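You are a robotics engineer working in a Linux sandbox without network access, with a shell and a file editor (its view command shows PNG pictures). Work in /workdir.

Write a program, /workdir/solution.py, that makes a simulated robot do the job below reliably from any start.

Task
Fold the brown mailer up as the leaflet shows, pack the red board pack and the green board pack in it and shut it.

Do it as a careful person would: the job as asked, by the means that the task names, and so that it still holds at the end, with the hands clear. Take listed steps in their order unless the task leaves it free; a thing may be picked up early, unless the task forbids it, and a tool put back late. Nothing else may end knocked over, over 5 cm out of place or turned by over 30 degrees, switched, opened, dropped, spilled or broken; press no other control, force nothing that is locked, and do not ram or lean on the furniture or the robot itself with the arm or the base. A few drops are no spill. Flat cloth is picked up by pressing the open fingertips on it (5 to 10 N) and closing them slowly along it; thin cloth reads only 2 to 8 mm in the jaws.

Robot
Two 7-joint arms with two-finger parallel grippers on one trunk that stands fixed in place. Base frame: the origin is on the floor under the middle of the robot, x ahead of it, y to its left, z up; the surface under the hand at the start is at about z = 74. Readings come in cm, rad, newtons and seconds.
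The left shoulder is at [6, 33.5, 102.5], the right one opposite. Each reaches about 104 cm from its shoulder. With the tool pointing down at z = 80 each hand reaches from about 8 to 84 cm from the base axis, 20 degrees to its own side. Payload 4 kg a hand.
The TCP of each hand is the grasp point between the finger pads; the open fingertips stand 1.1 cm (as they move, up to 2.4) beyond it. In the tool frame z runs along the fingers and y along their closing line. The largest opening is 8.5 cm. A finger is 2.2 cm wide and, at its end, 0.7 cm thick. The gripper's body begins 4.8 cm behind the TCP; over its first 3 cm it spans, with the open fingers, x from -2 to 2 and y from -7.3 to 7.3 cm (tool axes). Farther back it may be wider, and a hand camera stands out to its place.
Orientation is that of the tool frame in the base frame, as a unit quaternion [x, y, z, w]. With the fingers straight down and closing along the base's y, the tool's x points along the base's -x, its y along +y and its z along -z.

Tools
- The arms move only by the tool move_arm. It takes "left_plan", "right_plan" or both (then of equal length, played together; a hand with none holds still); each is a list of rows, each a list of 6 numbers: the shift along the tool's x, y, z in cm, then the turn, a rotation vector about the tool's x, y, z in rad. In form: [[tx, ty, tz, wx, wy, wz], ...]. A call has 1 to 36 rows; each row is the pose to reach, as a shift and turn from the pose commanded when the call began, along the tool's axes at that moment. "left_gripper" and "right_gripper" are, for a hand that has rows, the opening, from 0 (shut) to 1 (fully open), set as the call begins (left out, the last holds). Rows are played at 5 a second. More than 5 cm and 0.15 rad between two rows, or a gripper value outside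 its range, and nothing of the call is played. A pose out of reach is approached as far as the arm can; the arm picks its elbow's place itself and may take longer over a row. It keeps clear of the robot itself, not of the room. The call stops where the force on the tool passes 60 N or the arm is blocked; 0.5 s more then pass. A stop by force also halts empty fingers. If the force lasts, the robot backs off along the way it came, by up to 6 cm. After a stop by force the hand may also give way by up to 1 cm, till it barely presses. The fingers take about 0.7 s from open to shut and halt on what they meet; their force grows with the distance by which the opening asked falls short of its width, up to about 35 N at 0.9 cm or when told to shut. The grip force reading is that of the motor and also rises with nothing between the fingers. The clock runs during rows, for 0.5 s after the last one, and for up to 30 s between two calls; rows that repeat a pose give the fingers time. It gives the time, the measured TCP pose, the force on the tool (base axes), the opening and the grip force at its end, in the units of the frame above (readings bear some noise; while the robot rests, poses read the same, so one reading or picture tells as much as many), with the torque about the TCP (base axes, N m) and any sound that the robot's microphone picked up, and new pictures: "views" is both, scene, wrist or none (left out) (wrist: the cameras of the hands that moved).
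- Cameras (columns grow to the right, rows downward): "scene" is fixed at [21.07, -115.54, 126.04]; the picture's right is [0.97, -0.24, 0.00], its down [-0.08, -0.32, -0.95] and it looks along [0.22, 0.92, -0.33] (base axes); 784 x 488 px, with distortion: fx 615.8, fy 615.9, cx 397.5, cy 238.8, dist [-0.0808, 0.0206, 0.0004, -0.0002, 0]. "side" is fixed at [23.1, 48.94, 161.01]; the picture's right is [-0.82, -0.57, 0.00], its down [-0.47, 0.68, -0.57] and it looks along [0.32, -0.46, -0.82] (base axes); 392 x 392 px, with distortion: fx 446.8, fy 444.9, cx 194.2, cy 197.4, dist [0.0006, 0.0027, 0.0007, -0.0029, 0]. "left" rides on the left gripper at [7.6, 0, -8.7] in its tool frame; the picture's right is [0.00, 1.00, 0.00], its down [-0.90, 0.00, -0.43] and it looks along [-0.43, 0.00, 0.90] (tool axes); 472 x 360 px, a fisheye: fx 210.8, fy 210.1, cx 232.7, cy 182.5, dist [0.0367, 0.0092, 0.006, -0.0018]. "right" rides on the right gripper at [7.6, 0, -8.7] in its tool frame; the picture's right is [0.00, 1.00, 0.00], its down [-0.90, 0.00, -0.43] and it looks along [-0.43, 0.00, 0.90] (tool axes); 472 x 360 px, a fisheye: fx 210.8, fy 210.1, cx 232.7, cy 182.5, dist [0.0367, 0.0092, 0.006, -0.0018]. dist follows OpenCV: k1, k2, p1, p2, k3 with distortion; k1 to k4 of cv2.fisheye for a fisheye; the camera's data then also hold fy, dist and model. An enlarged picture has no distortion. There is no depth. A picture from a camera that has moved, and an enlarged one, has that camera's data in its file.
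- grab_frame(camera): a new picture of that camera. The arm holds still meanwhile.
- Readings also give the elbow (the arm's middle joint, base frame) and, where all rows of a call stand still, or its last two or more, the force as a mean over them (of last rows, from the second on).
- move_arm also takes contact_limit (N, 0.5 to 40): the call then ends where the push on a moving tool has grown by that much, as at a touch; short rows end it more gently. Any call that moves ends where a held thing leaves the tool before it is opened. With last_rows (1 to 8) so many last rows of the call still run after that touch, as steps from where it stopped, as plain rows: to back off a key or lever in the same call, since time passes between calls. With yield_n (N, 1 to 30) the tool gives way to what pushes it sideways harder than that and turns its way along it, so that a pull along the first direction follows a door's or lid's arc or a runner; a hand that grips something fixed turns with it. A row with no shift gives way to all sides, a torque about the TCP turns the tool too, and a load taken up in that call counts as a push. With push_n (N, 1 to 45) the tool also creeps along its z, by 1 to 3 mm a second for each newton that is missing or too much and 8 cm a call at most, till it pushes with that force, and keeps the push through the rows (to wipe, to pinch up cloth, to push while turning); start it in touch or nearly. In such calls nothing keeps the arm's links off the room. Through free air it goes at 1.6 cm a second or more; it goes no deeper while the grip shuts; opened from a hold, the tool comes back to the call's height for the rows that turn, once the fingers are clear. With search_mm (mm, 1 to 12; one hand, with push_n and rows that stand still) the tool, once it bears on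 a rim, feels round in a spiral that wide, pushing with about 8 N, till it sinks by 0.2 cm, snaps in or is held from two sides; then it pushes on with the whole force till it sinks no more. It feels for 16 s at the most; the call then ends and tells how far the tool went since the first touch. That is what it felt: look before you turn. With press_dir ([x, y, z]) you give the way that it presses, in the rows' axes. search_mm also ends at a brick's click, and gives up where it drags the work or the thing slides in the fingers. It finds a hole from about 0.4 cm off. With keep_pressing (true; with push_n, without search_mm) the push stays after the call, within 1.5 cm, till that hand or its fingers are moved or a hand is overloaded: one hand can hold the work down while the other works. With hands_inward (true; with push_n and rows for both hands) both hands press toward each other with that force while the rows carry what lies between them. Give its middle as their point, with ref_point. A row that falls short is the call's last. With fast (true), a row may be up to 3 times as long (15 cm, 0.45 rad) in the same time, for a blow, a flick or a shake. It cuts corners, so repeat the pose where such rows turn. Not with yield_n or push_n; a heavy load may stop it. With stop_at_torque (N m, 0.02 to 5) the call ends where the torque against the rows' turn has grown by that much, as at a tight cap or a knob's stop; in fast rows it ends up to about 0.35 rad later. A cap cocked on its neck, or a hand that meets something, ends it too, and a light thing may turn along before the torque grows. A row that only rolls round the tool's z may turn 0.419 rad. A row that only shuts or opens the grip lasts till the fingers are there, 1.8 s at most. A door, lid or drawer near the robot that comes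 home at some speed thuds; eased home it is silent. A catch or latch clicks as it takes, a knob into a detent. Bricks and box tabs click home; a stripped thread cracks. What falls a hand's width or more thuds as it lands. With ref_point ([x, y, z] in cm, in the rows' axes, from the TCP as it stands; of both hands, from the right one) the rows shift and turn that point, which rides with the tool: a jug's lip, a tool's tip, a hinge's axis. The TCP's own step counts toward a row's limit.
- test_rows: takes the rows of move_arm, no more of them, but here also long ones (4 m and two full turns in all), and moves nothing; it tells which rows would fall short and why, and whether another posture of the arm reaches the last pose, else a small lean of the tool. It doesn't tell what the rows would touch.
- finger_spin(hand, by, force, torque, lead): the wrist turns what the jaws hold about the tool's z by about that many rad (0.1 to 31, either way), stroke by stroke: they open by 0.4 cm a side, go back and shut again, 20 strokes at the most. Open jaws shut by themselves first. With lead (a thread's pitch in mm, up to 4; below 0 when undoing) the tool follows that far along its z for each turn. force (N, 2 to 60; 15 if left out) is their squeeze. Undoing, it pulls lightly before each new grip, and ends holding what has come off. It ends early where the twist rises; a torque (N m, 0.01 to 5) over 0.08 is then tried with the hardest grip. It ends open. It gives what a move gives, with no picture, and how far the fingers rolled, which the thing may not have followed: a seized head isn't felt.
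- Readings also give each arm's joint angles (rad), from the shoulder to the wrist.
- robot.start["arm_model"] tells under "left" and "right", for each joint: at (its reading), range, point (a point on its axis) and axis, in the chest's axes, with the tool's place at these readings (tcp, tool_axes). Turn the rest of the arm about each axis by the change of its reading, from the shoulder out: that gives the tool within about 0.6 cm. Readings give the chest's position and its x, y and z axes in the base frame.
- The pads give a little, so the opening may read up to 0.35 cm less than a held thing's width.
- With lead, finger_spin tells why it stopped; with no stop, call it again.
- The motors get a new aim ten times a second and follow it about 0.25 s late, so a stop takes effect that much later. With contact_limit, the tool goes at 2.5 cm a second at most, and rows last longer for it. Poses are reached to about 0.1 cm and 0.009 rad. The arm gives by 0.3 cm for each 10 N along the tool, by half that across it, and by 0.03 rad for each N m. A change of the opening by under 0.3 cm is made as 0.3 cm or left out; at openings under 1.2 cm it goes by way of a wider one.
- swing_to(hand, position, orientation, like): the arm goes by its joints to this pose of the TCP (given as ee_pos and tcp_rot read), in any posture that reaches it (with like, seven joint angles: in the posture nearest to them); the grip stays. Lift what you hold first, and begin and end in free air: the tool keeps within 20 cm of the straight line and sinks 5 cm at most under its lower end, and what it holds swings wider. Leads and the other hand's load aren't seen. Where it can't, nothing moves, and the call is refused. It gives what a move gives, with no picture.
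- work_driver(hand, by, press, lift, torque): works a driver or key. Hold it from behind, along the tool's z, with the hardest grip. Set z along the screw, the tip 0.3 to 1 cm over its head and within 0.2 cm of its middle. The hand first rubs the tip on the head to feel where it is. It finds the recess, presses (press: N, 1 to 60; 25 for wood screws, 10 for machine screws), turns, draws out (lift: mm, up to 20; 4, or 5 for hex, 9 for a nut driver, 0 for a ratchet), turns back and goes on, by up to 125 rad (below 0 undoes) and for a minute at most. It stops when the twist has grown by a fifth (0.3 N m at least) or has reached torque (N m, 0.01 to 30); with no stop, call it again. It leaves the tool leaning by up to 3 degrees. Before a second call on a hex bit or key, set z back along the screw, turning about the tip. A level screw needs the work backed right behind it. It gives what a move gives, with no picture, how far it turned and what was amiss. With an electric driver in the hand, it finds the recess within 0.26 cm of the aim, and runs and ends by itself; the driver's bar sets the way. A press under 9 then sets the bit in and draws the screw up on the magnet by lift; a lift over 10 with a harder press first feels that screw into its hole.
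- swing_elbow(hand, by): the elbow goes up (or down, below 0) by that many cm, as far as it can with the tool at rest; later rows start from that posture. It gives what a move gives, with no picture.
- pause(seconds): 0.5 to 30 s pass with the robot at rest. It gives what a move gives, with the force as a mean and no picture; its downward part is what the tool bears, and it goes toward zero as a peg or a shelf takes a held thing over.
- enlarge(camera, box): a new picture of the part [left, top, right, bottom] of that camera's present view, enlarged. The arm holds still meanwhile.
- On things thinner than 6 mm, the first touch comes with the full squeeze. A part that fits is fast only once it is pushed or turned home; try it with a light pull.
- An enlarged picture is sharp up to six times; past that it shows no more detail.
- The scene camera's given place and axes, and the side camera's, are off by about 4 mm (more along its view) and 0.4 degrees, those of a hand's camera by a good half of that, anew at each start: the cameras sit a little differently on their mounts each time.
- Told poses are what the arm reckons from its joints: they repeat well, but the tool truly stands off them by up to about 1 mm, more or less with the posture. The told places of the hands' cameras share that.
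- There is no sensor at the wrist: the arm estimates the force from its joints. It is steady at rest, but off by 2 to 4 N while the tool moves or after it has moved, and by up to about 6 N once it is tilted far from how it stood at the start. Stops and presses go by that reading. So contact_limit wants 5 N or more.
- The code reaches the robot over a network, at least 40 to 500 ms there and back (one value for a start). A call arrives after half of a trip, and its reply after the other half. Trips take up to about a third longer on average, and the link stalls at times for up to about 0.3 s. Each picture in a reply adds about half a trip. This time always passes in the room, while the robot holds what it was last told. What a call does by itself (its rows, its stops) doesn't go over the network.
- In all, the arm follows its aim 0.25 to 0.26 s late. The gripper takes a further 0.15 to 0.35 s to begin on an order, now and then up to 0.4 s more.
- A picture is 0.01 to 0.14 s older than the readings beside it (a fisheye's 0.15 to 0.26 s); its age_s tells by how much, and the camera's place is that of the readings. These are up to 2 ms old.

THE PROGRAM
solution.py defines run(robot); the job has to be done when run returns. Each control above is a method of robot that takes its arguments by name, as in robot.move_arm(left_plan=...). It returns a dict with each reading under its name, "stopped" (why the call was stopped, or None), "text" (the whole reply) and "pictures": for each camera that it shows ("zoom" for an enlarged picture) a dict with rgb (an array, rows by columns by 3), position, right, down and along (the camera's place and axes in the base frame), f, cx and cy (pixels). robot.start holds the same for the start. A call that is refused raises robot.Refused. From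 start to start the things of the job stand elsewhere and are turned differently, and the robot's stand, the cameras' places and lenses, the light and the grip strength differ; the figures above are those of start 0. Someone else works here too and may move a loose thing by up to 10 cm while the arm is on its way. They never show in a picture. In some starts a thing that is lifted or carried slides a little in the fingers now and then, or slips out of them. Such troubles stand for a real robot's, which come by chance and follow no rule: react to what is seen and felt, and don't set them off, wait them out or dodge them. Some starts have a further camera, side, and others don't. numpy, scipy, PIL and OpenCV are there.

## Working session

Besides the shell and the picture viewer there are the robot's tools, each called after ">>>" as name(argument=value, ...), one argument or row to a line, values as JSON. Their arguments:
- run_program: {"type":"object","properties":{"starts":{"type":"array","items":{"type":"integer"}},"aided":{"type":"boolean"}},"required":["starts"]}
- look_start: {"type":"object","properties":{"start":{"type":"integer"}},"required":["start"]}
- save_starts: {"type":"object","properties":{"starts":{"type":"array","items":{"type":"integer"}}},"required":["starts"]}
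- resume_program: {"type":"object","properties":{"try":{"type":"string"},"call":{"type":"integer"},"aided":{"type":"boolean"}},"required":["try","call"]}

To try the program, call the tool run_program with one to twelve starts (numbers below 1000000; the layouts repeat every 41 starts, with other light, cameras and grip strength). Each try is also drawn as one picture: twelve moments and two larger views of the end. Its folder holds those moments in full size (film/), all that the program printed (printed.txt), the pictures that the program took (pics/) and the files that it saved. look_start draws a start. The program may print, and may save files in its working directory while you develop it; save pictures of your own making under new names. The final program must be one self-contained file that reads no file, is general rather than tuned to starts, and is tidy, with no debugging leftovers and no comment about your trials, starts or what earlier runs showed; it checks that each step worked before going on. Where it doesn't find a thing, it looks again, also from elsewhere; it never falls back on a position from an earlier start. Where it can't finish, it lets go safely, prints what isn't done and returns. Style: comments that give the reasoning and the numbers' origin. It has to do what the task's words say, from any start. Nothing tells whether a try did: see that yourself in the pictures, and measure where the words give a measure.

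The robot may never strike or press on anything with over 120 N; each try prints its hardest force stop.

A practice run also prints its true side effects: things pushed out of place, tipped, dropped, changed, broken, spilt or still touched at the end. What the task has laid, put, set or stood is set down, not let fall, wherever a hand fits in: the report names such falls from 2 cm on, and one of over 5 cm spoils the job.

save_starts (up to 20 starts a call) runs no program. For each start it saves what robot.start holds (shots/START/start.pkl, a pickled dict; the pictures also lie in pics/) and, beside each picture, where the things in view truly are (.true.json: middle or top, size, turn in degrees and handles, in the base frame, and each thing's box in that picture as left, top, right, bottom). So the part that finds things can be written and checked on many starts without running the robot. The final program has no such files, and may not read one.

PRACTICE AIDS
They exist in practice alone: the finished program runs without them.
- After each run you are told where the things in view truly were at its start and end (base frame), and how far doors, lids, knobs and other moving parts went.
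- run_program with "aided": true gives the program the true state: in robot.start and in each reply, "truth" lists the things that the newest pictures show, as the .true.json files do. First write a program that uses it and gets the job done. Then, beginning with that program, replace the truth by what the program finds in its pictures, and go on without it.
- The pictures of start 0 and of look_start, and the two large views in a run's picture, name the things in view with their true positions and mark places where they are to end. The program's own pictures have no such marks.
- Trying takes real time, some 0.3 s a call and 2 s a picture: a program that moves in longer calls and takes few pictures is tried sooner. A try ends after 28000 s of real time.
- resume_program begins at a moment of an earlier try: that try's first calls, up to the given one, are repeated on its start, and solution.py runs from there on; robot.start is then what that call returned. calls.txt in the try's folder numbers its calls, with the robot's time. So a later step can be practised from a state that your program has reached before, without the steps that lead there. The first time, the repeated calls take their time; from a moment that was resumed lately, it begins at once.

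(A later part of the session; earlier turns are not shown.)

>>> run_program(
  starts=[8212,8213,8229,8230,8221,8237,8201,8202,8203,8204,8206,8207],
)

```text
start 8212: the program ran to its end; ended at 762 s after 349 calls; force stops 0; side effects: none; picture: runs/079_start8212/film.png
truly, at the start (base frame, cm): brown mailer middle [60.6, -3.5, 74.1], turned -80.0 degrees; red board pack middle [61.6, 29.8, 75.0], turned -24.0 degrees; brown mailer inside top [61.0, -3.5, 74.2], turned -80.0 degrees; green board pack middle [69.3, -29.8, 75.0], turned 99.0 degrees; brown mailer left inner wall middle [57.9, 12.6, 74.1], turned to 0.0 degrees (shut 90.0, open 0.0); brown mailer left wall top middle [58.4, 10.1, 74.1], turned to 0.0 degrees (shut 90.0, open 0.0); brown mailer left front ear middle [51.1, 6.0, 74.1], turned to -0.0 degrees (shut 90.0, open 0.0); brown mailer left outer wall middle [58.8, 7.5, 74.1], turned to -0.0 degrees (shut 90.0, open 0.0); brown mailer right front ear middle [54.8, -15.7, 74.1], turned to -0.0 degrees (shut 90.0, open 0.0); brown mailer left back ear middle [66.5, 8.6, 74.1], turned to 0.0 degrees (shut 90.0, open 0.0); brown mailer right inner wall middle [63.4, -19.6, 74.1], turned to 0.0 degrees (shut 90.0, open 0.0); brown mailer right wall top middle [62.9, -17.1, 74.1], turned to 0.0 degrees (shut 90.0, open 0.0); brown mailer right outer wall middle [62.5, -14.6, 74.1], turned to -0.0 degrees (shut 90.0, open 0.0); brown mailer front wall middle [52.8, -4.8, 74.1], turned to 0.0 degrees (shut 90.0, open 0.0); brown mailer left lid wing middle [74.9, 8.7, 74.1], turned to 0.0 degrees (shut 90.0, open 0.0); brown mailer back wall middle [68.5, -2.2, 74.1], turned to -0.0 degrees (shut 90.0, open 0.0)
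truly, at the end (base frame, cm): brown mailer middle [53.9, 1.3, 74.1], turned 91.0 degrees; red board pack middle [54.0, 4.9, 75.2], turned -89.0 degrees; brown mailer inside top [53.5, 1.3, 74.2], turned 91.0 degrees; green board pack middle [54.2, -2.0, 75.2], turned 91.0 degrees; brown mailer right wall top middle [53.7, 9.9, 78.8], turned to 91.1 degrees (shut 90.0, open 0.0); brown mailer right outer wall middle [53.7, 10.1, 76.5], turned to 89.5 degrees (shut 90.0, open 0.0); brown mailer right back ear middle [50.6, 9.8, 76.2], turned to 89.5 degrees (shut 90.0, open 0.0); brown mailer right lid wing middle [53.9, 9.4, 76.9], turned to 87.5 degrees (shut 90.0, open 0.0); brown mailer left wall top middle [54.0, -7.3, 78.8], turned to 89.3 degrees (shut 90.0, open 0.0); brown mailer right inner wall middle [53.7, 9.7, 76.5], turned to 89.1 degrees (shut 90.0, open 0.0); brown mailer right front ear middle [56.9, 9.9, 76.3], turned to 89.5 degrees (shut 90.0, open 0.0); brown mailer left outer wall middle [54.0, -7.6, 76.5], turned to 89.4 degrees (shut 90.0, open 0.0); brown mailer left back ear middle [50.9, -7.4, 76.2], turned to 89.5 degrees (shut 90.0, open 0.0); brown mailer left lid wing middle [54.2, -6.8, 76.9], turned to 87.6 degrees (shut 90.0, open 0.0); brown mailer left inner wall middle [54.0, -7.1, 76.5], turned to 90.8 degrees (shut 90.0, open 0.0); brown mailer left front ear middle [57.2, -7.3, 76.3], turned to 89.5 degrees (shut 90.0, open 0.0)
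truly, parts that move: brown mailer left inner wall turns from 90 (shut) to 0 (open) degrees: 0 at the start, -30 to 100.1 on the way, 90.8 at the end; brown mailer left wall top turns from 90 (shut) to 0 (open) degrees: 0 at the start, 0 to 136.4 on the way, 89.3 at the end; brown mailer left front ear turns from 90 (shut) to 0 (open) degrees: -0 at the start, -27.7 to 155.7 on the way, 89.5 at the end; brown mailer left outer wall turns from 90 (shut) to 0 (open) degrees: -0 at the start, -0 to 90.5 on the way, 89.4 at the end; brown mailer right front ear turns from 90 (shut) to 0 (open) degrees: -0 at the start, -27.7 to 152.8 on the way, 89.5 at the end; brown mailer left back ear turns from 90 (shut) to 0 (open) degrees: 0 at the start, -16.6 to 152.3 on the way, 89.5 at the end; brown mailer right inner wall turns from 90 (shut) to 0 (open) degrees: 0 at the start, -25.3 to 105.3 on the way, 89.1 at the end; brown mailer right wall top turns from 90 (shut) to 0 (open) degrees: 0 at the start, 0 to 129.7 on the way, 91.1 at the end
The mailer is folded, holds both packs and is shut.

start 8213: the program ran to its end; ended at 812 s after 398 calls; force stops 0; side effects: none; picture: runs/079_start8213/film.png
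truly, at the start (base frame, cm): brown mailer middle [61.0, 15.8, 74.1], turned -55.0 degrees; red board pack middle [64.9, 40.4, 75.0], turned -178.0 degrees; brown mailer inside top [61.4, 16.0, 74.2], turned -55.0 degrees; green board pack middle [71.6, -11.9, 75.0], turned 20.0 degrees; brown mailer left inner wall middle [51.8, 29.2, 74.1], turned to 0.0 degrees (shut 90.0, open 0.0); brown mailer left wall top middle [53.2, 27.2, 74.1], turned to 0.0 degrees (shut 90.0, open 0.0); brown mailer left outer wall middle [54.7, 25.0, 74.1], turned to -0.0 degrees (shut 90.0, open 0.0); brown mailer left back ear middle [61.2, 29.3, 74.1], turned to 0.0 degrees (shut 90.0, open 0.0); brown mailer left front ear middle [48.4, 20.5, 74.1], turned to -0.0 degrees (shut 90.0, open 0.0); brown mailer left lid wing middle [68.8, 32.9, 74.1], turned to 0.0 degrees (shut 90.0, open 0.0); brown mailer right front ear middle [60.9, 2.3, 74.1], turned to -0.0 degrees (shut 90.0, open 0.0); brown mailer back wall middle [67.6, 20.3, 74.1], turned to -0.0 degrees (shut 90.0, open 0.0); brown mailer front wall middle [54.5, 11.3, 74.1], turned to 0.0 degrees (shut 90.0, open 0.0); brown mailer lid middle [74.1, 24.8, 74.1], turned to -0.0 degrees (shut 90.0, open 0.0); brown mailer right inner wall middle [70.3, 2.4, 74.1], turned to 0.0 degrees (shut 90.0, open 0.0); brown mailer right wall top middle [68.9, 4.4, 74.1], turned to 0.0 degrees (shut 90.0, open 0.0)
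truly, at the end (base frame, cm): brown mailer middle [54.8, 1.2, 74.1], turned 90.0 degrees; red board pack middle [55.3, 4.8, 75.2], turned -90.0 degrees; brown mailer inside top [54.4, 1.2, 74.2], turned 90.0 degrees; green board pack middle [55.1, -2.1, 75.2], turned 90.0 degrees; brown mailer right wall top middle [54.7, 9.8, 78.8], turned to 91.3 degrees (shut 90.0, open 0.0); brown mailer right back ear middle [51.6, 9.8, 76.2], turned to 89.5 degrees (shut 90.0, open 0.0); brown mailer right outer wall middle [54.7, 10.0, 76.5], turned to 89.5 degrees (shut 90.0, open 0.0); brown mailer left wall top middle [54.8, -7.5, 78.8], turned to 91.3 degrees (shut 90.0, open 0.0); brown mailer right lid wing middle [54.9, 9.2, 76.9], turned to 87.5 degrees (shut 90.0, open 0.0); brown mailer right inner wall middle [54.7, 9.5, 76.5], turned to 88.9 degrees (shut 90.0, open 0.0); brown mailer left back ear middle [51.7, -7.5, 76.2], turned to 89.5 degrees (shut 90.0, open 0.0); brown mailer left outer wall middle [54.8, -7.7, 76.5], turned to 89.4 degrees (shut 90.0, open 0.0); brown mailer left lid wing middle [55.0, -6.9, 76.9], turned to 88.0 degrees (shut 90.0, open 0.0); brown mailer left inner wall middle [54.8, -7.2, 76.5], turned to 88.4 degrees (shut 90.0, open 0.0); brown mailer left front ear middle [58.0, -7.4, 76.3], turned to 89.5 degrees (shut 90.0, open 0.0); brown mailer lid middle [54.7, 1.2, 78.6], turned to 91.1 degrees (shut 90.0, open 0.0)
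truly, parts that move: brown mailer left inner wall turns from 90 (shut) to 0 (open) degrees: 0 at the start, -28.5 to 105.8 on the way, 88.4 at the end; brown mailer left wall top turns from 90 (shut) to 0 (open) degrees: 0 at the start, 0 to 132.1 on the way, 91.3 at the end; brown mailer left outer wall turns from 90 (shut) to 0 (open) degrees: -0 at the start, -0 to 90.5 on the way, 89.4 at the end; brown mailer left back ear turns from 90 (shut) to 0 (open) degrees: 0 at the start, -18.4 to 154.1 on the way, 89.5 at the end; brown mailer left front ear turns from 90 (shut) to 0 (open) degrees: -0 at the start, -27.7 to 155.9 on the way, 89.5 at the end; brown mailer left lid wing turns from 90 (shut) to 0 (open) degrees: 0 at the start, 0 to 152.2 on the way, 88 at the end; brown mailer right front ear turns from 90 (shut) to 0 (open) degrees: -0 at the start, -27.7 to 149.9 on the way, 89.5 at the end; brown mailer back wall turns from 90 (shut) to 0 (open) degrees: -0 at the start, -0.5 to 148.6 on the way, 90.3 at the end
The mailer is folded, holds both packs and is shut.

start 8229: the program ran to its end; ended at 752 s after 350 calls; force stops 0; side effects: none; picture: runs/079_start8229/film.png
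truly, at the start (base frame, cm): brown mailer middle [57.8, -6.5, 74.1], turned -125.0 degrees; red board pack middle [63.8, 18.0, 75.0], turned 33.0 degrees; brown mailer inside top [58.1, -6.7, 74.2], turned -125.0 degrees; green board pack middle [55.0, -39.6, 75.0], turned 168.0 degrees; brown mailer right back ear middle [58.0, -20.0, 74.1], turned to 0.0 degrees (shut 90.0, open 0.0); brown mailer right inner wall middle [48.5, -19.9, 74.1], turned to 0.0 degrees (shut 90.0, open 0.0); brown mailer right lid wing middle [65.5, -23.6, 74.1], turned to 0.0 degrees (shut 90.0, open 0.0); brown mailer left front ear middle [57.7, 7.0, 74.1], turned to -0.0 degrees (shut 90.0, open 0.0); brown mailer right wall top middle [50.0, -17.8, 74.1], turned to 0.0 degrees (shut 90.0, open 0.0); brown mailer right outer wall middle [51.4, -15.7, 74.1], turned to -0.0 degrees (shut 90.0, open 0.0); brown mailer left inner wall middle [67.1, 6.9, 74.1], turned to 0.0 degrees (shut 90.0, open 0.0); brown mailer left wall top middle [65.7, 4.9, 74.1], turned to 0.0 degrees (shut 90.0, open 0.0); brown mailer front wall middle [51.3, -2.0, 74.1], turned to 0.0 degrees (shut 90.0, open 0.0); brown mailer left outer wall middle [64.2, 2.7, 74.1], turned to -0.0 degrees (shut 90.0, open 0.0); brown mailer back wall middle [64.4, -11.0, 74.1], turned to -0.0 degrees (shut 90.0, open 0.0); brown mailer lid middle [70.8, -15.5, 74.1], turned to -0.0 degrees (shut 90.0, open 0.0)
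truly, at the end (base frame, cm): brown mailer middle [54.5, -1.2, 74.1], turned 89.0 degrees; brown mailer inside top [54.1, -1.2, 74.2], turned 89.0 degrees; green board pack middle [54.8, -4.6, 75.2], turned 89.0 degrees; brown mailer left wall top middle [54.3, -9.8, 78.8], turned to 90.7 degrees (shut 90.0, open 0.0); brown mailer left outer wall middle [54.3, -10.1, 76.5], turned to 89.4 degrees (shut 90.0, open 0.0); brown mailer left back ear middle [51.2, -9.8, 76.2], turned to 89.5 degrees (shut 90.0, open 0.0); brown mailer right wall top middle [54.6, 7.4, 78.8], turned to 91.2 degrees (shut 90.0, open 0.0); brown mailer left lid wing middle [54.5, -9.3, 76.9], turned to 88.0 degrees (shut 90.0, open 0.0); brown mailer left inner wall middle [54.3, -9.6, 76.5], turned to 89.0 degrees (shut 90.0, open 0.0); brown mailer left front ear middle [57.5, -9.9, 76.3], turned to 89.5 degrees (shut 90.0, open 0.0); brown mailer right back ear middle [51.5, 7.5, 76.2], turned to 89.5 degrees (shut 90.0, open 0.0); brown mailer right outer wall middle [54.6, 7.6, 76.5], turned to 89.5 degrees (shut 90.0, open 0.0); brown mailer right lid wing middle [54.8, 6.9, 76.9], turned to 87.3 degrees (shut 90.0, open 0.0); brown mailer right inner wall middle [54.6, 7.2, 76.5], turned to 89.1 degrees (shut 90.0, open 0.0); brown mailer right front ear middle [57.8, 7.3, 76.3], turned to 89.5 degrees (shut 90.0, open 0.0); brown mailer lid middle [54.5, -1.2, 78.6], turned to 91.0 degrees (shut 90.0, open 0.0)
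truly, parts that move: brown mailer right back ear turns from 90 (shut) to 0 (open) degrees: 0 at the start, -22.8 to 152.3 on the way, 89.5 at the end; brown mailer right inner wall turns from 90 (shut) to 0 (open) degrees: 0 at the start, -31.8 to 104.4 on the way, 89.1 at the end; brown mailer right lid wing turns from 90 (shut) to 0 (open) degrees: 0 at the start, 0 to 150.5 on the way, 87.3 at the end; brown mailer left front ear turns from 90 (shut) to 0 (open) degrees: -0 at the start, -25.7 to 155 on the way, 89.5 at the end; brown mailer right wall top turns from 90 (shut) to 0 (open) degrees: 0 at the start, 0 to 137.2 on the way, 91.2 at the end; brown mailer right outer wall turns from 90 (shut) to 0 (open) degrees: -0 at the start, -0.2 to 90.5 on the way, 89.5 at the end; brown mailer left inner wall turns from 90 (shut) to 0 (open) degrees: 0 at the start, -24.8 to 104.5 on the way, 89 at the end; brown mailer left wall top turns from 90 (shut) to 0 (open) degrees: 0 at the start, 0 to 128.6 on the way, 90.7 at the end
The mailer is folded, holds both packs and is shut.

start 8230: the program ran to its end; ended at 719 s after 329 calls; force stops 0; side effects: none; picture: runs/079_start8230/film.png
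truly, at the start (base frame, cm): brown mailer middle [55.6, 7.6, 74.1], turned -56.0 degrees; red board pack middle [61.3, 33.8, 75.0], turned 62.0 degrees; brown mailer inside top [56.0, 7.8, 74.2], turned -56.0 degrees; green board pack middle [65.1, -19.1, 75.0], turned -125.0 degrees; brown mailer left back ear middle [56.0, 21.0, 74.1], turned to 0.0 degrees (shut 90.0, open 0.0); brown mailer left inner wall middle [46.5, 21.1, 74.1], turned to 0.0 degrees (shut 90.0, open 0.0); brown mailer left wall top middle [48.0, 19.0, 74.1], turned to 0.0 degrees (shut 90.0, open 0.0); brown mailer left outer wall middle [49.4, 16.8, 74.1], turned to -0.0 degrees (shut 90.0, open 0.0); brown mailer left lid wing middle [63.5, 24.6, 74.1], turned to 0.0 degrees (shut 90.0, open 0.0); brown mailer right front ear middle [55.3, -5.9, 74.1], turned to -0.0 degrees (shut 90.0, open 0.0); brown mailer left front ear middle [43.0, 12.3, 74.1], turned to -0.0 degrees (shut 90.0, open 0.0); brown mailer back wall middle [62.2, 12.0, 74.1], turned to -0.0 degrees (shut 90.0, open 0.0); brown mailer right inner wall middle [64.8, -6.0, 74.1], turned to 0.0 degrees (shut 90.0, open 0.0); brown mailer right wall top middle [63.3, -3.9, 74.1], turned to 0.0 degrees (shut 90.0, open 0.0); brown mailer lid middle [68.7, 16.4, 74.1], turned to -0.0 degrees (shut 90.0, open 0.0); brown mailer right outer wall middle [61.9, -1.7, 74.1], turned to -0.0 degrees (shut 90.0, open 0.0)
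truly, at the end (base frame, cm): brown mailer middle [50.5, 1.1, 74.1], turned 91.0 degrees; red board pack middle [50.8, 4.8, 75.2], turned 91.0 degrees; brown mailer inside top [50.1, 1.1, 74.2], turned 91.0 degrees; green board pack middle [50.8, -2.2, 75.2], turned -89.0 degrees; brown mailer right wall top middle [50.4, 9.7, 78.8], turned to 91.9 degrees (shut 90.0, open 0.0); brown mailer left wall top middle [50.7, -7.5, 78.8], turned to 91.6 degrees (shut 90.0, open 0.0); brown mailer right outer wall middle [50.3, 9.9, 76.5], turned to 89.5 degrees (shut 90.0, open 0.0); brown mailer right lid wing middle [50.5, 9.2, 76.9], turned to 87.3 degrees (shut 90.0, open 0.0); brown mailer right inner wall middle [50.4, 9.5, 76.5], turned to 88.5 degrees (shut 90.0, open 0.0); brown mailer right front ear middle [53.5, 9.8, 76.3], turned to 89.5 degrees (shut 90.0, open 0.0); brown mailer right back ear middle [47.2, 9.6, 76.2], turned to 89.5 degrees (shut 90.0, open 0.0); brown mailer left outer wall middle [50.7, -7.8, 76.5], turned to 89.4 degrees (shut 90.0, open 0.0); brown mailer left lid wing middle [50.9, -7.0, 76.9], turned to 87.9 degrees (shut 90.0, open 0.0); brown mailer left inner wall middle [50.7, -7.3, 76.5], turned to 88.2 degrees (shut 90.0, open 0.0); brown mailer left back ear middle [47.6, -7.6, 76.2], turned to 89.5 degrees (shut 90.0, open 0.0); brown mailer left front ear middle [53.9, -7.5, 76.3], turned to 89.5 degrees (shut 90.0, open 0.0)
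truly, parts that move: brown mailer left back ear turns from 90 (shut) to 0 (open) degrees: 0 at the start, -23.6 to 154.7 on the way, 89.5 at the end; brown mailer left inner wall turns from 90 (shut) to 0 (open) degrees: 0 at the start, -28.2 to 98.4 on the way, 88.2 at the end; brown mailer left wall top turns from 90 (shut) to 0 (open) degrees: 0 at the start, 0 to 132.8 on the way, 91.6 at the end; brown mailer left outer wall turns from 90 (shut) to 0 (open) degrees: -0 at the start, -0 to 90.5 on the way, 89.4 at the end; brown mailer left lid wing turns from 90 (shut) to 0 (open) degrees: 0 at the start, -1.4 to 150 on the way, 87.9 at the end; brown mailer right front ear turns from 90 (shut) to 0 (open) degrees: -0 at the start, -27.7 to 158.3 on the way, 89.5 at the end; brown mailer left front ear turns from 90 (shut) to 0 (open) degrees: -0 at the start, -27.7 to 152.8 on the way, 89.5 at the end; brown mailer back wall turns from 90 (shut) to 0 (open) degrees: -0 at the start, -0.1 to 150.5 on the way, 90.4 at the end
The mailer is folded, holds both packs and is shut.

start 8221: the program ran to its end; ended at 734 s after 369 calls; force stops 0; side effects: none; picture: runs/079_start8221/film.png
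truly, at the start (base frame, cm): brown mailer middle [58.0, -7.2, 74.1], turned -104.0 degrees; red board pack middle [59.2, 25.4, 75.0], turned -91.0 degrees; brown mailer inside top [58.4, -7.3, 74.2], turned -104.0 degrees; green board pack middle [59.9, -23.5, 75.2], turned 68.0 degrees; brown mailer left front ear middle [53.0, 5.4, 74.1], turned to -0.0 degrees (shut 90.0, open 0.0); brown mailer left inner wall middle [61.9, 8.7, 74.1], turned to -0.0 degrees (shut 90.0, open 0.0); brown mailer left wall top middle [61.3, 6.2, 74.1], turned to -0.0 degrees (shut 90.0, open 0.0); brown mailer left outer wall middle [60.6, 3.7, 74.1], turned to -0.0 degrees (shut 90.0, open 0.0); brown mailer front wall middle [50.3, -5.3, 74.1], turned to -0.0 degrees (shut 90.0, open 0.0); brown mailer left back ear middle [68.2, 1.7, 74.1], turned to 0.0 degrees (shut 90.0, open 0.0); brown mailer right front ear middle [47.8, -16.0, 74.1], turned to -0.0 degrees (shut 90.0, open 0.0); brown mailer right inner wall middle [54.1, -23.0, 74.1], turned to 0.0 degrees (shut 90.0, open 0.0); brown mailer right wall top middle [54.7, -20.5, 74.1], turned to 0.0 degrees (shut 90.0, open 0.0); brown mailer right outer wall middle [55.3, -18.0, 74.1], turned to -0.0 degrees (shut 90.0, open 0.0); brown mailer back wall middle [65.7, -9.1, 74.1], turned to 0.0 degrees (shut 90.0, open 0.0); brown mailer left lid wing middle [75.9, -1.5, 74.1], turned to 0.0 degrees (shut 90.0, open 0.0)
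truly, at the end (base frame, cm): brown mailer middle [53.9, -0.9, 74.1], turned 88.0 degrees; red board pack middle [54.1, 2.8, 75.2], turned -91.0 degrees; brown mailer inside top [53.5, -0.9, 74.2], turned 88.0 degrees; green board pack middle [54.1, -4.1, 75.2], turned 88.0 degrees; brown mailer left wall top middle [53.6, -9.6, 78.8], turned to 91.5 degrees (shut 90.0, open 0.0); brown mailer right wall top middle [54.1, 7.7, 78.8], turned to 91.8 degrees (shut 90.0, open 0.0); brown mailer left outer wall middle [53.6, -9.8, 76.5], turned to 89.4 degrees (shut 90.0, open 0.0); brown mailer left back ear middle [50.5, -9.5, 76.2], turned to 89.5 degrees (shut 90.0, open 0.0); brown mailer left lid wing middle [53.8, -9.0, 76.9], turned to 88.1 degrees (shut 90.0, open 0.0); brown mailer left inner wall middle [53.6, -9.3, 76.5], turned to 88.5 degrees (shut 90.0, open 0.0); brown mailer left front ear middle [56.8, -9.6, 76.3], turned to 89.5 degrees (shut 90.0, open 0.0); brown mailer right back ear middle [51.0, 7.8, 76.2], turned to 89.5 degrees (shut 90.0, open 0.0); brown mailer right outer wall middle [54.1, 7.9, 76.5], turned to 89.5 degrees (shut 90.0, open 0.0); brown mailer right lid wing middle [54.3, 7.1, 76.9], turned to 88.8 degrees (shut 90.0, open 0.0); brown mailer right inner wall middle [54.1, 7.4, 76.5], turned to 88.4 degrees (shut 90.0, open 0.0); brown mailer right front ear middle [57.3, 7.6, 76.3], turned to 89.5 degrees (shut 90.0, open 0.0)
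truly, parts that move: brown mailer left front ear turns from 90 (shut) to 0 (open) degrees: -0 at the start, -27.7 to 154.3 on the way, 89.5 at the end; brown mailer left inner wall turns from 90 (shut) to 0 (open) degrees: -0 at the start, -33.3 to 105.1 on the way, 88.5 at the end; brown mailer left wall top turns from 90 (shut) to 0 (open) degrees: -0 at the start, -0 to 137.6 on the way, 91.5 at the end; brown mailer left outer wall turns from 90 (shut) to 0 (open) degrees: -0 at the start, -0.1 to 90.5 on the way, 89.4 at the end; brown mailer front wall turns from 90 (shut) to 0 (open) degrees: -0 at the start, -0 to 149.3 on the way, 89.4 at the end; brown mailer left back ear turns from 90 (shut) to 0 (open) degrees: 0 at the start, -18 to 154.6 on the way, 89.5 at the end; brown mailer right front ear turns from 90 (shut) to 0 (open) degrees: -0 at the start, -27.7 to 155.6 on the way, 89.5 at the end; brown mailer right inner wall turns from 90 (shut) to 0 (open) degrees: 0 at the start, -30.7 to 105 on the way, 88.4 at the end
The mailer is folded, holds both packs and is shut.

start 8237: the program ran to its end; ended at 864 s after 354 calls; force stops 0; side effects: none; picture: runs/079_start8237/film.png
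truly, at the start (base frame, cm): brown mailer middle [62.4, 0.7, 74.1], turned -164.0 degrees; red board pack middle [72.3, 29.8, 75.0], turned 118.0 degrees; brown mailer inside top [62.5, 0.3, 74.2], turned -164.0 degrees; green board pack middle [65.5, -29.8, 75.0], turned -161.0 degrees; brown mailer right lid wing middle [57.4, -17.4, 74.1], turned to 0.0 degrees (shut 90.0, open 0.0); brown mailer right back ear middle [53.9, -9.8, 74.1], turned to 0.0 degrees (shut 90.0, open 0.0); brown mailer right front ear middle [49.7, 5.2, 74.1], turned to -0.0 degrees (shut 90.0, open 0.0); brown mailer front wall middle [60.2, 8.3, 74.1], turned to 0.0 degrees (shut 90.0, open 0.0); brown mailer right inner wall middle [46.7, -3.8, 74.1], turned to 0.0 degrees (shut 90.0, open 0.0); brown mailer lid middle [66.7, -14.5, 74.1], turned to -0.0 degrees (shut 90.0, open 0.0); brown mailer right wall top middle [49.1, -3.1, 74.1], turned to 0.0 degrees (shut 90.0, open 0.0); brown mailer right outer wall middle [51.6, -2.4, 74.1], turned to -0.0 degrees (shut 90.0, open 0.0); brown mailer tuck flap middle [68.7, -21.8, 74.1], turned to -0.0 degrees (shut 90.0, open 0.0); brown mailer back wall middle [64.6, -7.0, 74.1], turned to -0.0 degrees (shut 90.0, open 0.0); brown mailer left front ear middle [70.9, 11.2, 74.1], turned to -0.0 degrees (shut 90.0, open 0.0); brown mailer left outer wall middle [73.2, 3.7, 74.1], turned to -0.0 degrees (shut 90.0, open 0.0)
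truly, at the end (base frame, cm): brown mailer middle [50.9, -1.1, 74.1], turned 89.0 degrees; red board pack middle [51.1, 2.6, 75.2], turned -90.0 degrees; brown mailer inside top [50.5, -1.1, 74.2], turned 89.0 degrees; green board pack middle [51.2, -4.3, 75.2], turned -91.0 degrees; brown mailer left wall top middle [50.8, -9.7, 78.8], turned to 92.1 degrees (shut 90.0, open 0.0); brown mailer right wall top middle [51.1, 7.6, 78.8], turned to 90.8 degrees (shut 90.0, open 0.0); brown mailer left outer wall middle [50.7, -9.9, 76.5], turned to 89.4 degrees (shut 90.0, open 0.0); brown mailer left lid wing middle [50.9, -9.0, 76.9], turned to 90.6 degrees (shut 90.0, open 0.0); brown mailer left inner wall middle [50.8, -9.4, 76.5], turned to 87.6 degrees (shut 90.0, open 0.0); brown mailer left back ear middle [47.6, -9.6, 76.2], turned to 89.5 degrees (shut 90.0, open 0.0); brown mailer left front ear middle [54.0, -9.7, 76.3], turned to 89.5 degrees (shut 90.0, open 0.0); brown mailer right outer wall middle [51.1, 7.8, 76.5], turned to 89.5 degrees (shut 90.0, open 0.0); brown mailer right lid wing middle [51.3, 7.0, 76.9], turned to 87.4 degrees (shut 90.0, open 0.0); brown mailer right inner wall middle [51.1, 7.3, 76.5], turned to 89.6 degrees (shut 90.0, open 0.0); brown mailer right back ear middle [48.0, 7.6, 76.2], turned to 89.5 degrees (shut 90.0, open 0.0); brown mailer right front ear middle [54.3, 7.5, 76.3], turned to 89.5 degrees (shut 90.0, open 0.0)
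truly, parts that move: brown mailer right lid wing turns from 90 (shut) to 0 (open) degrees: 0 at the start, -0.1 to 153.1 on the way, 87.4 at the end; brown mailer right back ear turns from 90 (shut) to 0 (open) degrees: 0 at the start, -16.8 to 154.2 on the way, 89.5 at the end; brown mailer right front ear turns from 90 (shut) to 0 (open) degrees: -0 at the start, -27.7 to 155.6 on the way, 89.5 at the end; brown mailer front wall turns from 90 (shut) to 0 (open) degrees: 0 at the start, 0 to 149.5 on the way, 89.4 at the end; brown mailer right inner wall turns from 90 (shut) to 0 (open) degrees: 0 at the start, -31.8 to 105.9 on the way, 89.6 at the end; brown mailer lid turns from 90 (shut) to 0 (open) degrees: -0 at the start, -15.8 to 91.1 on the way, 91.1 at the end; brown mailer right wall top turns from 90 (shut) to 0 (open) degrees: 0 at the start, -0.1 to 136.4 on the way, 90.8 at the end; brown mailer right outer wall turns from 90 (shut) to 0 (open) degrees: -0 at the start, -0.2 to 90.5 on the way, 89.5 at the end
The mailer is folded, holds both packs and is shut.

start 8201: the program ran to its end; ended at 663 s after 326 calls; force stops 0; side effects: none; picture: runs/079_start8201/film.png
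truly, at the start (base frame, cm): brown mailer middle [64.9, -6.5, 74.1], turned 79.0 degrees; red board pack middle [77.1, 14.2, 75.0], turned -142.0 degrees; brown mailer inside top [64.5, -6.5, 74.2], turned 79.0 degrees; green board pack middle [62.4, -39.3, 75.0], turned 122.0 degrees; brown mailer left inner wall middle [61.6, -22.5, 74.1], turned to 0.0 degrees (shut 90.0, open 0.0); brown mailer left wall top middle [62.1, -20.0, 74.1], turned to 0.0 degrees (shut 90.0, open 0.0); brown mailer left back ear middle [55.0, -15.8, 74.1], turned to 0.0 degrees (shut 90.0, open 0.0); brown mailer left outer wall middle [62.6, -17.5, 74.1], turned to -0.0 degrees (shut 90.0, open 0.0); brown mailer left lid wing middle [47.2, -12.9, 74.1], turned to 0.0 degrees (shut 90.0, open 0.0); brown mailer left front ear middle [70.3, -18.9, 74.1], turned to -0.0 degrees (shut 90.0, open 0.0); brown mailer back wall middle [57.0, -5.0, 74.1], turned to -0.0 degrees (shut 90.0, open 0.0); brown mailer lid middle [49.4, -3.4, 74.1], turned to -0.0 degrees (shut 90.0, open 0.0); locating pin middle [64.5, 70.7, 76.6], turned 90.0 degrees; pin holder middle [64.5, 68.0, 74.8], turned -90.0 degrees; locating pin middle [64.5, 75.2, 76.6], turned 90.0 degrees; brown mailer tuck flap middle [42.0, -1.9, 74.1], turned to -0.0 degrees (shut 90.0, open 0.0)
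truly, at the end (base frame, cm): brown mailer middle [54.6, -1.3, 74.1], turned 89.0 degrees; red board pack middle [54.9, 2.3, 75.2], turned -91.0 degrees; brown mailer inside top [54.2, -1.3, 74.2], turned 89.0 degrees; green board pack middle [54.9, -4.7, 75.2], turned 89.0 degrees; brown mailer left wall top middle [54.5, -9.9, 78.8], turned to 91.1 degrees (shut 90.0, open 0.0); brown mailer left back ear middle [51.3, -9.8, 76.2], turned to 89.5 degrees (shut 90.0, open 0.0); brown mailer left outer wall middle [54.5, -10.1, 76.5], turned to 89.4 degrees (shut 90.0, open 0.0); brown mailer right wall top middle [54.7, 7.4, 78.8], turned to 90.9 degrees (shut 90.0, open 0.0); brown mailer left lid wing middle [54.6, -9.3, 76.9], turned to 88.6 degrees (shut 90.0, open 0.0); brown mailer left inner wall middle [54.5, -9.6, 76.5], turned to 88.1 degrees (shut 90.0, open 0.0); brown mailer left front ear middle [57.7, -9.9, 76.3], turned to 89.5 degrees (shut 90.0, open 0.0); brown mailer right back ear middle [51.6, 7.4, 76.2], turned to 89.5 degrees (shut 90.0, open 0.0); brown mailer right outer wall middle [54.7, 7.6, 76.5], turned to 89.5 degrees (shut 90.0, open 0.0); brown mailer right lid wing middle [54.9, 6.8, 76.9], turned to 87.3 degrees (shut 90.0, open 0.0); brown mailer right inner wall middle [54.7, 7.1, 76.5], turned to 89.5 degrees (shut 90.0, open 0.0); brown mailer right front ear middle [57.9, 7.3, 76.3], turned to 89.5 degrees (shut 90.0, open 0.0)
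truly, parts that move: brown mailer left inner wall turns from 90 (shut) to 0 (open) degrees: 0 at the start, -28.9 to 91.4 on the way, 88.1 at the end; brown mailer left wall top turns from 90 (shut) to 0 (open) degrees: 0 at the start, 0 to 134.1 on the way, 91.1 at the end; brown mailer left back ear turns from 90 (shut) to 0 (open) degrees: 0 at the start, -19.1 to 153 on the way, 89.5 at the end; brown mailer left outer wall turns from 90 (shut) to 0 (open) degrees: -0 at the start, -0.1 to 90.5 on the way, 89.4 at the end; brown mailer left lid wing turns from 90 (shut) to 0 (open) degrees: 0 at the start, 0 to 150.7 on the way, 88.6 at the end; brown mailer left front ear turns from 90 (shut) to 0 (open) degrees: -0 at the start, -27.7 to 153.5 on the way, 89.5 at the end; brown mailer back wall turns from 90 (shut) to 0 (open) degrees: -0 at the start, -0.2 to 148.9 on the way, 90.6 at the end; brown mailer lid turns from 90 (shut) to 0 (open) degrees: -0 at the start, -15.3 to 91.1 on the way, 91.1 at the end
The mailer is folded, holds both packs and is shut.

start 8202: the program ran to its end; ended at 788 s after 346 calls; force stops 0; side effects: none; picture: runs/079_start8202/film.png
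truly, at the start (base frame, cm): brown mailer middle [44.7, 13.1, 74.1], turned 21.0 degrees; red board pack middle [55.1, 44.5, 75.0], turned -110.0 degrees; brown mailer inside top [44.5, 13.4, 74.2], turned 21.0 degrees; green board pack middle [52.7, -15.8, 75.0], turned 47.0 degrees; brown mailer right lid wing middle [48.1, 31.5, 74.1], turned to 0.0 degrees (shut 90.0, open 0.0); brown mailer left front ear middle [37.2, 1.9, 74.1], turned to -0.0 degrees (shut 90.0, open 0.0); brown mailer right back ear middle [52.2, 24.2, 74.1], turned to 0.0 degrees (shut 90.0, open 0.0); brown mailer left outer wall middle [34.2, 9.1, 74.1], turned to -0.0 degrees (shut 90.0, open 0.0); brown mailer left wall top middle [31.8, 8.2, 74.1], turned to 0.0 degrees (shut 90.0, open 0.0); brown mailer lid middle [39.1, 27.8, 74.1], turned to -0.0 degrees (shut 90.0, open 0.0); brown mailer left inner wall middle [29.4, 7.3, 74.1], turned to 0.0 degrees (shut 90.0, open 0.0); brown mailer front wall middle [47.5, 5.7, 74.1], turned to 0.0 degrees (shut 90.0, open 0.0); brown mailer tuck flap middle [36.5, 34.9, 74.1], turned to -0.0 degrees (shut 90.0, open 0.0); brown mailer back wall middle [41.9, 20.5, 74.1], turned to -0.0 degrees (shut 90.0, open 0.0); brown mailer right wall top middle [57.6, 17.9, 74.1], turned to 0.0 degrees (shut 90.0, open 0.0); brown mailer right inner wall middle [60.0, 18.8, 74.1], turned to 0.0 degrees (shut 90.0, open 0.0)
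truly, at the end (base frame, cm): brown mailer middle [50.8, 1.1, 74.1], turned 92.0 degrees; red board pack middle [51.1, 5.1, 75.2], turned -88.0 degrees; brown mailer inside top [50.4, 1.1, 74.2], turned 92.0 degrees; green board pack middle [51.1, -2.2, 75.2], turned 93.0 degrees; brown mailer right wall top middle [50.5, 9.7, 78.8], turned to 91.3 degrees (shut 90.0, open 0.0); brown mailer left wall top middle [51.1, -7.5, 78.8], turned to 91.4 degrees (shut 90.0, open 0.0); brown mailer right outer wall middle [50.5, 10.0, 76.5], turned to 89.5 degrees (shut 90.0, open 0.0); brown mailer right lid wing middle [50.7, 9.2, 76.9], turned to 87.5 degrees (shut 90.0, open 0.0); brown mailer right inner wall middle [50.5, 9.5, 76.5], turned to 88.9 degrees (shut 90.0, open 0.0); brown mailer right front ear middle [53.7, 9.8, 76.3], turned to 89.5 degrees (shut 90.0, open 0.0); brown mailer right back ear middle [47.3, 9.6, 76.2], turned to 89.5 degrees (shut 90.0, open 0.0); brown mailer left outer wall middle [51.1, -7.7, 76.5], turned to 89.4 degrees (shut 90.0, open 0.0); brown mailer left lid wing middle [51.3, -6.9, 76.9], turned to 88.2 degrees (shut 90.0, open 0.0); brown mailer left back ear middle [48.0, -7.6, 76.2], turned to 89.5 degrees (shut 90.0, open 0.0); brown mailer left inner wall middle [51.1, -7.2, 76.5], turned to 88.1 degrees (shut 90.0, open 0.0); brown mailer left front ear middle [54.3, -7.4, 76.3], turned to 89.5 degrees (shut 90.0, open 0.0)
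truly, parts that move: brown mailer right lid wing turns from 90 (shut) to 0 (open) degrees: 0 at the start, 0 to 152.9 on the way, 87.5 at the end; brown mailer left front ear turns from 90 (shut) to 0 (open) degrees: -0 at the start, -27.5 to 156.2 on the way, 89.5 at the end; brown mailer right back ear turns from 90 (shut) to 0 (open) degrees: 0 at the start, -20.5 to 151.9 on the way, 89.5 at the end; brown mailer left outer wall turns from 90 (shut) to 0 (open) degrees: -0 at the start, -0 to 90.5 on the way, 89.4 at the end; brown mailer left wall top turns from 90 (shut) to 0 (open) degrees: 0 at the start, 0 to 134.3 on the way, 91.4 at the end; brown mailer lid turns from 90 (shut) to 0 (open) degrees: -0 at the start, -15.8 to 91.2 on the way, 91.2 at the end; brown mailer left inner wall turns from 90 (shut) to 0 (open) degrees: 0 at the start, -31 to 104.6 on the way, 88.1 at the end; brown mailer front wall turns from 90 (shut) to 0 (open) degrees: 0 at the start, 0 to 148.7 on the way, 89.5 at the end
The mailer is folded, holds both packs and is shut.

start 8203: the program ran to its end; ended at 795 s after 326 calls; force stops 0; side effects: none; picture: runs/079_start8203/film.png
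truly, at the start (base frame, cm): brown mailer middle [44.7, 15.9, 74.1], turned 128.0 degrees; red board pack middle [48.9, 41.7, 75.0], turned 162.0 degrees; brown mailer inside top [44.4, 15.6, 74.2], turned 128.0 degrees; green board pack middle [53.3, -26.9, 75.0], turned 165.0 degrees; brown mailer left inner wall middle [54.8, 3.1, 74.1], turned to 0.0 degrees (shut 90.0, open 0.0); brown mailer left back ear middle [45.4, 2.4, 74.1], turned to 0.0 degrees (shut 90.0, open 0.0); brown mailer left wall top middle [53.2, 5.1, 74.1], turned to 0.0 degrees (shut 90.0, open 0.0); brown mailer left lid wing middle [38.1, -1.7, 74.1], turned to 0.0 degrees (shut 90.0, open 0.0); brown mailer left outer wall middle [51.6, 7.1, 74.1], turned to -0.0 degrees (shut 90.0, open 0.0); brown mailer right front ear middle [44.0, 29.4, 74.1], turned to -0.0 degrees (shut 90.0, open 0.0); brown mailer left front ear middle [57.6, 12.1, 74.1], turned to -0.0 degrees (shut 90.0, open 0.0); brown mailer back wall middle [38.4, 11.0, 74.1], turned to -0.0 degrees (shut 90.0, open 0.0); brown mailer lid middle [32.3, 6.1, 74.1], turned to -0.0 degrees (shut 90.0, open 0.0); brown mailer front wall middle [50.9, 20.8, 74.1], turned to 0.0 degrees (shut 90.0, open 0.0); brown mailer right inner wall middle [34.6, 28.7, 74.1], turned to 0.0 degrees (shut 90.0, open 0.0); brown mailer right wall top middle [36.1, 26.7, 74.1], turned to 0.0 degrees (shut 90.0, open 0.0)
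truly, at the end (base frame, cm): brown mailer middle [51.1, 0.7, 74.1], turned 91.0 degrees; red board pack middle [51.5, 4.4, 75.2], turned 90.0 degrees; brown mailer inside top [50.7, 0.7, 74.2], turned 91.0 degrees; green board pack middle [51.5, -2.8, 75.2], turned 91.0 degrees; brown mailer right wall top middle [50.9, 9.3, 78.8], turned to 91.0 degrees (shut 90.0, open 0.0); brown mailer left wall top middle [51.2, -8.0, 78.8], turned to 91.3 degrees (shut 90.0, open 0.0); brown mailer right outer wall middle [50.9, 9.5, 76.5], turned to 89.5 degrees (shut 90.0, open 0.0); brown mailer right lid wing middle [51.1, 8.7, 76.9], turned to 87.4 degrees (shut 90.0, open 0.0); brown mailer right inner wall middle [50.9, 9.0, 76.5], turned to 89.3 degrees (shut 90.0, open 0.0); brown mailer right back ear middle [47.8, 9.2, 76.2], turned to 89.5 degrees (shut 90.0, open 0.0); brown mailer right front ear middle [54.1, 9.3, 76.3], turned to 89.5 degrees (shut 90.0, open 0.0); brown mailer left outer wall middle [51.2, -8.2, 76.5], turned to 89.4 degrees (shut 90.0, open 0.0); brown mailer left lid wing middle [51.4, -7.4, 76.9], turned to 88.5 degrees (shut 90.0, open 0.0); brown mailer left inner wall middle [51.2, -7.7, 76.5], turned to 88.0 degrees (shut 90.0, open 0.0); brown mailer left back ear middle [48.1, -8.0, 76.2], turned to 89.5 degrees (shut 90.0, open 0.0); brown mailer left front ear middle [54.4, -7.9, 76.3], turned to 89.5 degrees (shut 90.0, open 0.0)
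truly, parts that move: brown mailer left inner wall turns from 90 (shut) to 0 (open) degrees: 0 at the start, -30.8 to 99.1 on the way, 88 at the end; brown mailer left back ear turns from 90 (shut) to 0 (open) degrees: 0 at the start, -19.9 to 151.6 on the way, 89.5 at the end; brown mailer left wall top turns from 90 (shut) to 0 (open) degrees: 0 at the start, 0 to 138 on the way, 91.3 at the end; brown mailer left lid wing turns from 90 (shut) to 0 (open) degrees: 0 at the start, 0 to 149.7 on the way, 88.5 at the end; brown mailer left outer wall turns from 90 (shut) to 0 (open) degrees: -0 at the start, -0.2 to 90.5 on the way, 89.4 at the end; brown mailer right front ear turns from 90 (shut) to 0 (open) degrees: -0 at the start, -27.7 to 159.4 on the way, 89.5 at the end; brown mailer left front ear turns from 90 (shut) to 0 (open) degrees: -0 at the start, -27.7 to 157.1 on the way, 89.5 at the end; brown mailer back wall turns from 90 (shut) to 0 (open) degrees: -0 at the start, -0.5 to 149.2 on the way, 90.7 at the end
The mailer is folded, holds both packs and is shut.

start 8204: the program ran to its end; ended at 682 s after 327 calls; force stops 0; side effects: none; picture: runs/079_start8204/film.png
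truly, at the start (base frame, cm): brown mailer middle [54.8, -3.5, 74.1], turned -48.0 degrees; red board pack middle [50.2, 26.5, 75.0], turned 130.0 degrees; brown mailer inside top [55.1, -3.3, 74.2], turned -48.0 degrees; green board pack middle [63.3, -35.5, 75.0], turned 46.0 degrees; brown mailer left inner wall middle [43.8, 8.6, 74.1], turned to 0.0 degrees (shut 90.0, open 0.0); brown mailer left wall top middle [45.5, 6.7, 74.1], turned to 0.0 degrees (shut 90.0, open 0.0); brown mailer left outer wall middle [47.3, 4.8, 74.1], turned to -0.0 degrees (shut 90.0, open 0.0); brown mailer left back ear middle [53.2, 9.9, 74.1], turned to 0.0 degrees (shut 90.0, open 0.0); brown mailer right front ear middle [56.4, -16.9, 74.1], turned to -0.0 degrees (shut 90.0, open 0.0); brown mailer left front ear middle [41.6, -0.6, 74.1], turned to -0.0 degrees (shut 90.0, open 0.0); brown mailer front wall middle [48.9, -8.9, 74.1], turned to 0.0 degrees (shut 90.0, open 0.0); brown mailer left lid wing middle [60.1, 14.4, 74.1], turned to 0.0 degrees (shut 90.0, open 0.0); brown mailer right outer wall middle [62.3, -11.8, 74.1], turned to -0.0 degrees (shut 90.0, open 0.0); brown mailer right wall top middle [64.0, -13.7, 74.1], turned to 0.0 degrees (shut 90.0, open 0.0); brown mailer back wall middle [60.7, 1.8, 74.1], turned to -0.0 degrees (shut 90.0, open 0.0); brown mailer right inner wall middle [65.7, -15.6, 74.1], turned to 0.0 degrees (shut 90.0, open 0.0)
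truly, at the end (base frame, cm): brown mailer middle [50.4, 0.9, 74.1], turned 90.0 degrees; red board pack middle [50.8, 4.5, 75.2], turned 91.0 degrees; brown mailer inside top [50.0, 0.8, 74.2], turned 90.0 degrees; green board pack middle [50.7, -2.4, 75.2], turned 90.0 degrees; brown mailer right wall top middle [50.4, 9.5, 78.8], turned to 90.8 degrees (shut 90.0, open 0.0); brown mailer left wall top middle [50.4, -7.8, 78.8], turned to 90.7 degrees (shut 90.0, open 0.0); brown mailer right outer wall middle [50.4, 9.7, 76.5], turned to 89.5 degrees (shut 90.0, open 0.0); brown mailer right lid wing middle [50.6, 8.9, 76.9], turned to 87.3 degrees (shut 90.0, open 0.0); brown mailer right inner wall middle [50.4, 9.2, 76.5], turned to 89.5 degrees (shut 90.0, open 0.0); brown mailer right back ear middle [47.3, 9.5, 76.2], turned to 89.5 degrees (shut 90.0, open 0.0); brown mailer right front ear middle [53.6, 9.5, 76.3], turned to 89.5 degrees (shut 90.0, open 0.0); brown mailer left outer wall middle [50.4, -8.0, 76.5], turned to 89.4 degrees (shut 90.0, open 0.0); brown mailer left lid wing middle [50.6, -7.2, 76.9], turned to 88.4 degrees (shut 90.0, open 0.0); brown mailer left inner wall middle [50.4, -7.5, 76.5], turned to 88.7 degrees (shut 90.0, open 0.0); brown mailer left back ear middle [47.3, -7.8, 76.2], turned to 89.5 degrees (shut 90.0, open 0.0); brown mailer left front ear middle [53.6, -7.8, 76.3], turned to 89.5 degrees (shut 90.0, open 0.0)
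truly, parts that move: brown mailer left inner wall turns from 90 (shut) to 0 (open) degrees: 0 at the start, -29.9 to 104 on the way, 88.7 at the end; brown mailer left wall top turns from 90 (shut) to 0 (open) degrees: 0 at the start, 0 to 134.7 on the way, 90.7 at the end; brown mailer left outer wall turns from 90 (shut) to 0 (open) degrees: -0 at the start, -0.2 to 90.5 on the way, 89.4 at the end; brown mailer left back ear turns from 90 (shut) to 0 (open) degrees: 0 at the start, -17.5 to 152.5 on the way, 89.5 at the end; brown mailer right front ear turns from 90 (shut) to 0 (open) degrees: -0 at the start, -27.7 to 155.9 on the way, 89.5 at the end; brown mailer left front ear turns from 90 (shut) to 0 (open) degrees: -0 at the start, -27.7 to 154.3 on the way, 89.5 at the end; brown mailer front wall turns from 90 (shut) to 0 (open) degrees: 0 at the start, 0 to 149.1 on the way, 89.4 at the end; brown mailer left lid wing turns from 90 (shut) to 0 (open) degrees: 0 at the start, 0 to 152.1 on the way, 88.4 at the end
The mailer is folded, holds both packs and is shut.

start 8206: the program ran to its end; ended at 731 s after 336 calls; force stops 0; side effects: none; picture: runs/079_start8206/film.png
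truly, at the start (base frame, cm): brown mailer middle [58.7, 3.5, 74.1], turned -169.0 degrees; red board pack middle [64.1, 26.2, 75.0], turned -66.0 degrees; brown mailer inside top [58.8, 3.2, 74.2], turned -169.0 degrees; green board pack middle [66.8, -28.7, 75.0], turned -40.0 degrees; brown mailer right lid wing middle [52.2, -14.1, 74.1], turned to 0.0 degrees (shut 90.0, open 0.0); brown mailer right back ear middle [49.4, -6.2, 74.1], turned to 0.0 degrees (shut 90.0, open 0.0); brown mailer lid middle [61.7, -12.0, 74.1], turned to -0.0 degrees (shut 90.0, open 0.0); brown mailer tuck flap middle [63.1, -19.3, 74.1], turned to -0.0 degrees (shut 90.0, open 0.0); brown mailer back wall middle [60.2, -4.3, 74.1], turned to -0.0 degrees (shut 90.0, open 0.0); brown mailer right outer wall middle [47.7, 1.4, 74.1], turned to -0.0 degrees (shut 90.0, open 0.0); brown mailer right wall top middle [45.2, 0.9, 74.1], turned to -0.0 degrees (shut 90.0, open 0.0); brown mailer right inner wall middle [42.7, 0.4, 74.1], turned to -0.0 degrees (shut 90.0, open 0.0); brown mailer left lid wing middle [71.3, -10.4, 74.1], turned to 0.0 degrees (shut 90.0, open 0.0); brown mailer right front ear middle [46.4, 9.1, 74.1], turned to -0.0 degrees (shut 90.0, open 0.0); brown mailer front wall middle [57.2, 11.3, 74.1], turned to 0.0 degrees (shut 90.0, open 0.0); brown mailer left back ear middle [71.0, -2.0, 74.1], turned to 0.0 degrees (shut 90.0, open 0.0)
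truly, at the end (base frame, cm): brown mailer middle [54.3, -1.3, 74.1], turned 89.0 degrees; red board pack middle [54.7, 2.0, 75.2], turned -91.0 degrees; brown mailer inside top [53.9, -1.3, 74.2], turned 89.0 degrees; green board pack middle [54.5, -4.7, 75.2], turned -91.0 degrees; brown mailer left wall top middle [54.1, -9.9, 78.8], turned to 91.0 degrees (shut 90.0, open 0.0); brown mailer left outer wall middle [54.1, -10.1, 76.5], turned to 89.4 degrees (shut 90.0, open 0.0); brown mailer left back ear middle [51.0, -9.8, 76.2], turned to 89.5 degrees (shut 90.0, open 0.0); brown mailer right wall top middle [54.5, 7.4, 78.8], turned to 91.3 degrees (shut 90.0, open 0.0); brown mailer left lid wing middle [54.3, -9.3, 76.9], turned to 88.3 degrees (shut 90.0, open 0.0); brown mailer left inner wall middle [54.1, -9.6, 76.5], turned to 88.5 degrees (shut 90.0, open 0.0); brown mailer left front ear middle [57.3, -9.9, 76.3], turned to 89.5 degrees (shut 90.0, open 0.0); brown mailer right back ear middle [51.4, 7.4, 76.2], turned to 89.5 degrees (shut 90.0, open 0.0); brown mailer right outer wall middle [54.5, 7.6, 76.5], turned to 89.5 degrees (shut 90.0, open 0.0); brown mailer right lid wing middle [54.7, 6.8, 76.9], turned to 87.3 degrees (shut 90.0, open 0.0); brown mailer right inner wall middle [54.5, 7.1, 76.5], turned to 89.0 degrees (shut 90.0, open 0.0); brown mailer right front ear middle [57.7, 7.3, 76.3], turned to 89.5 degrees (shut 90.0, open 0.0)
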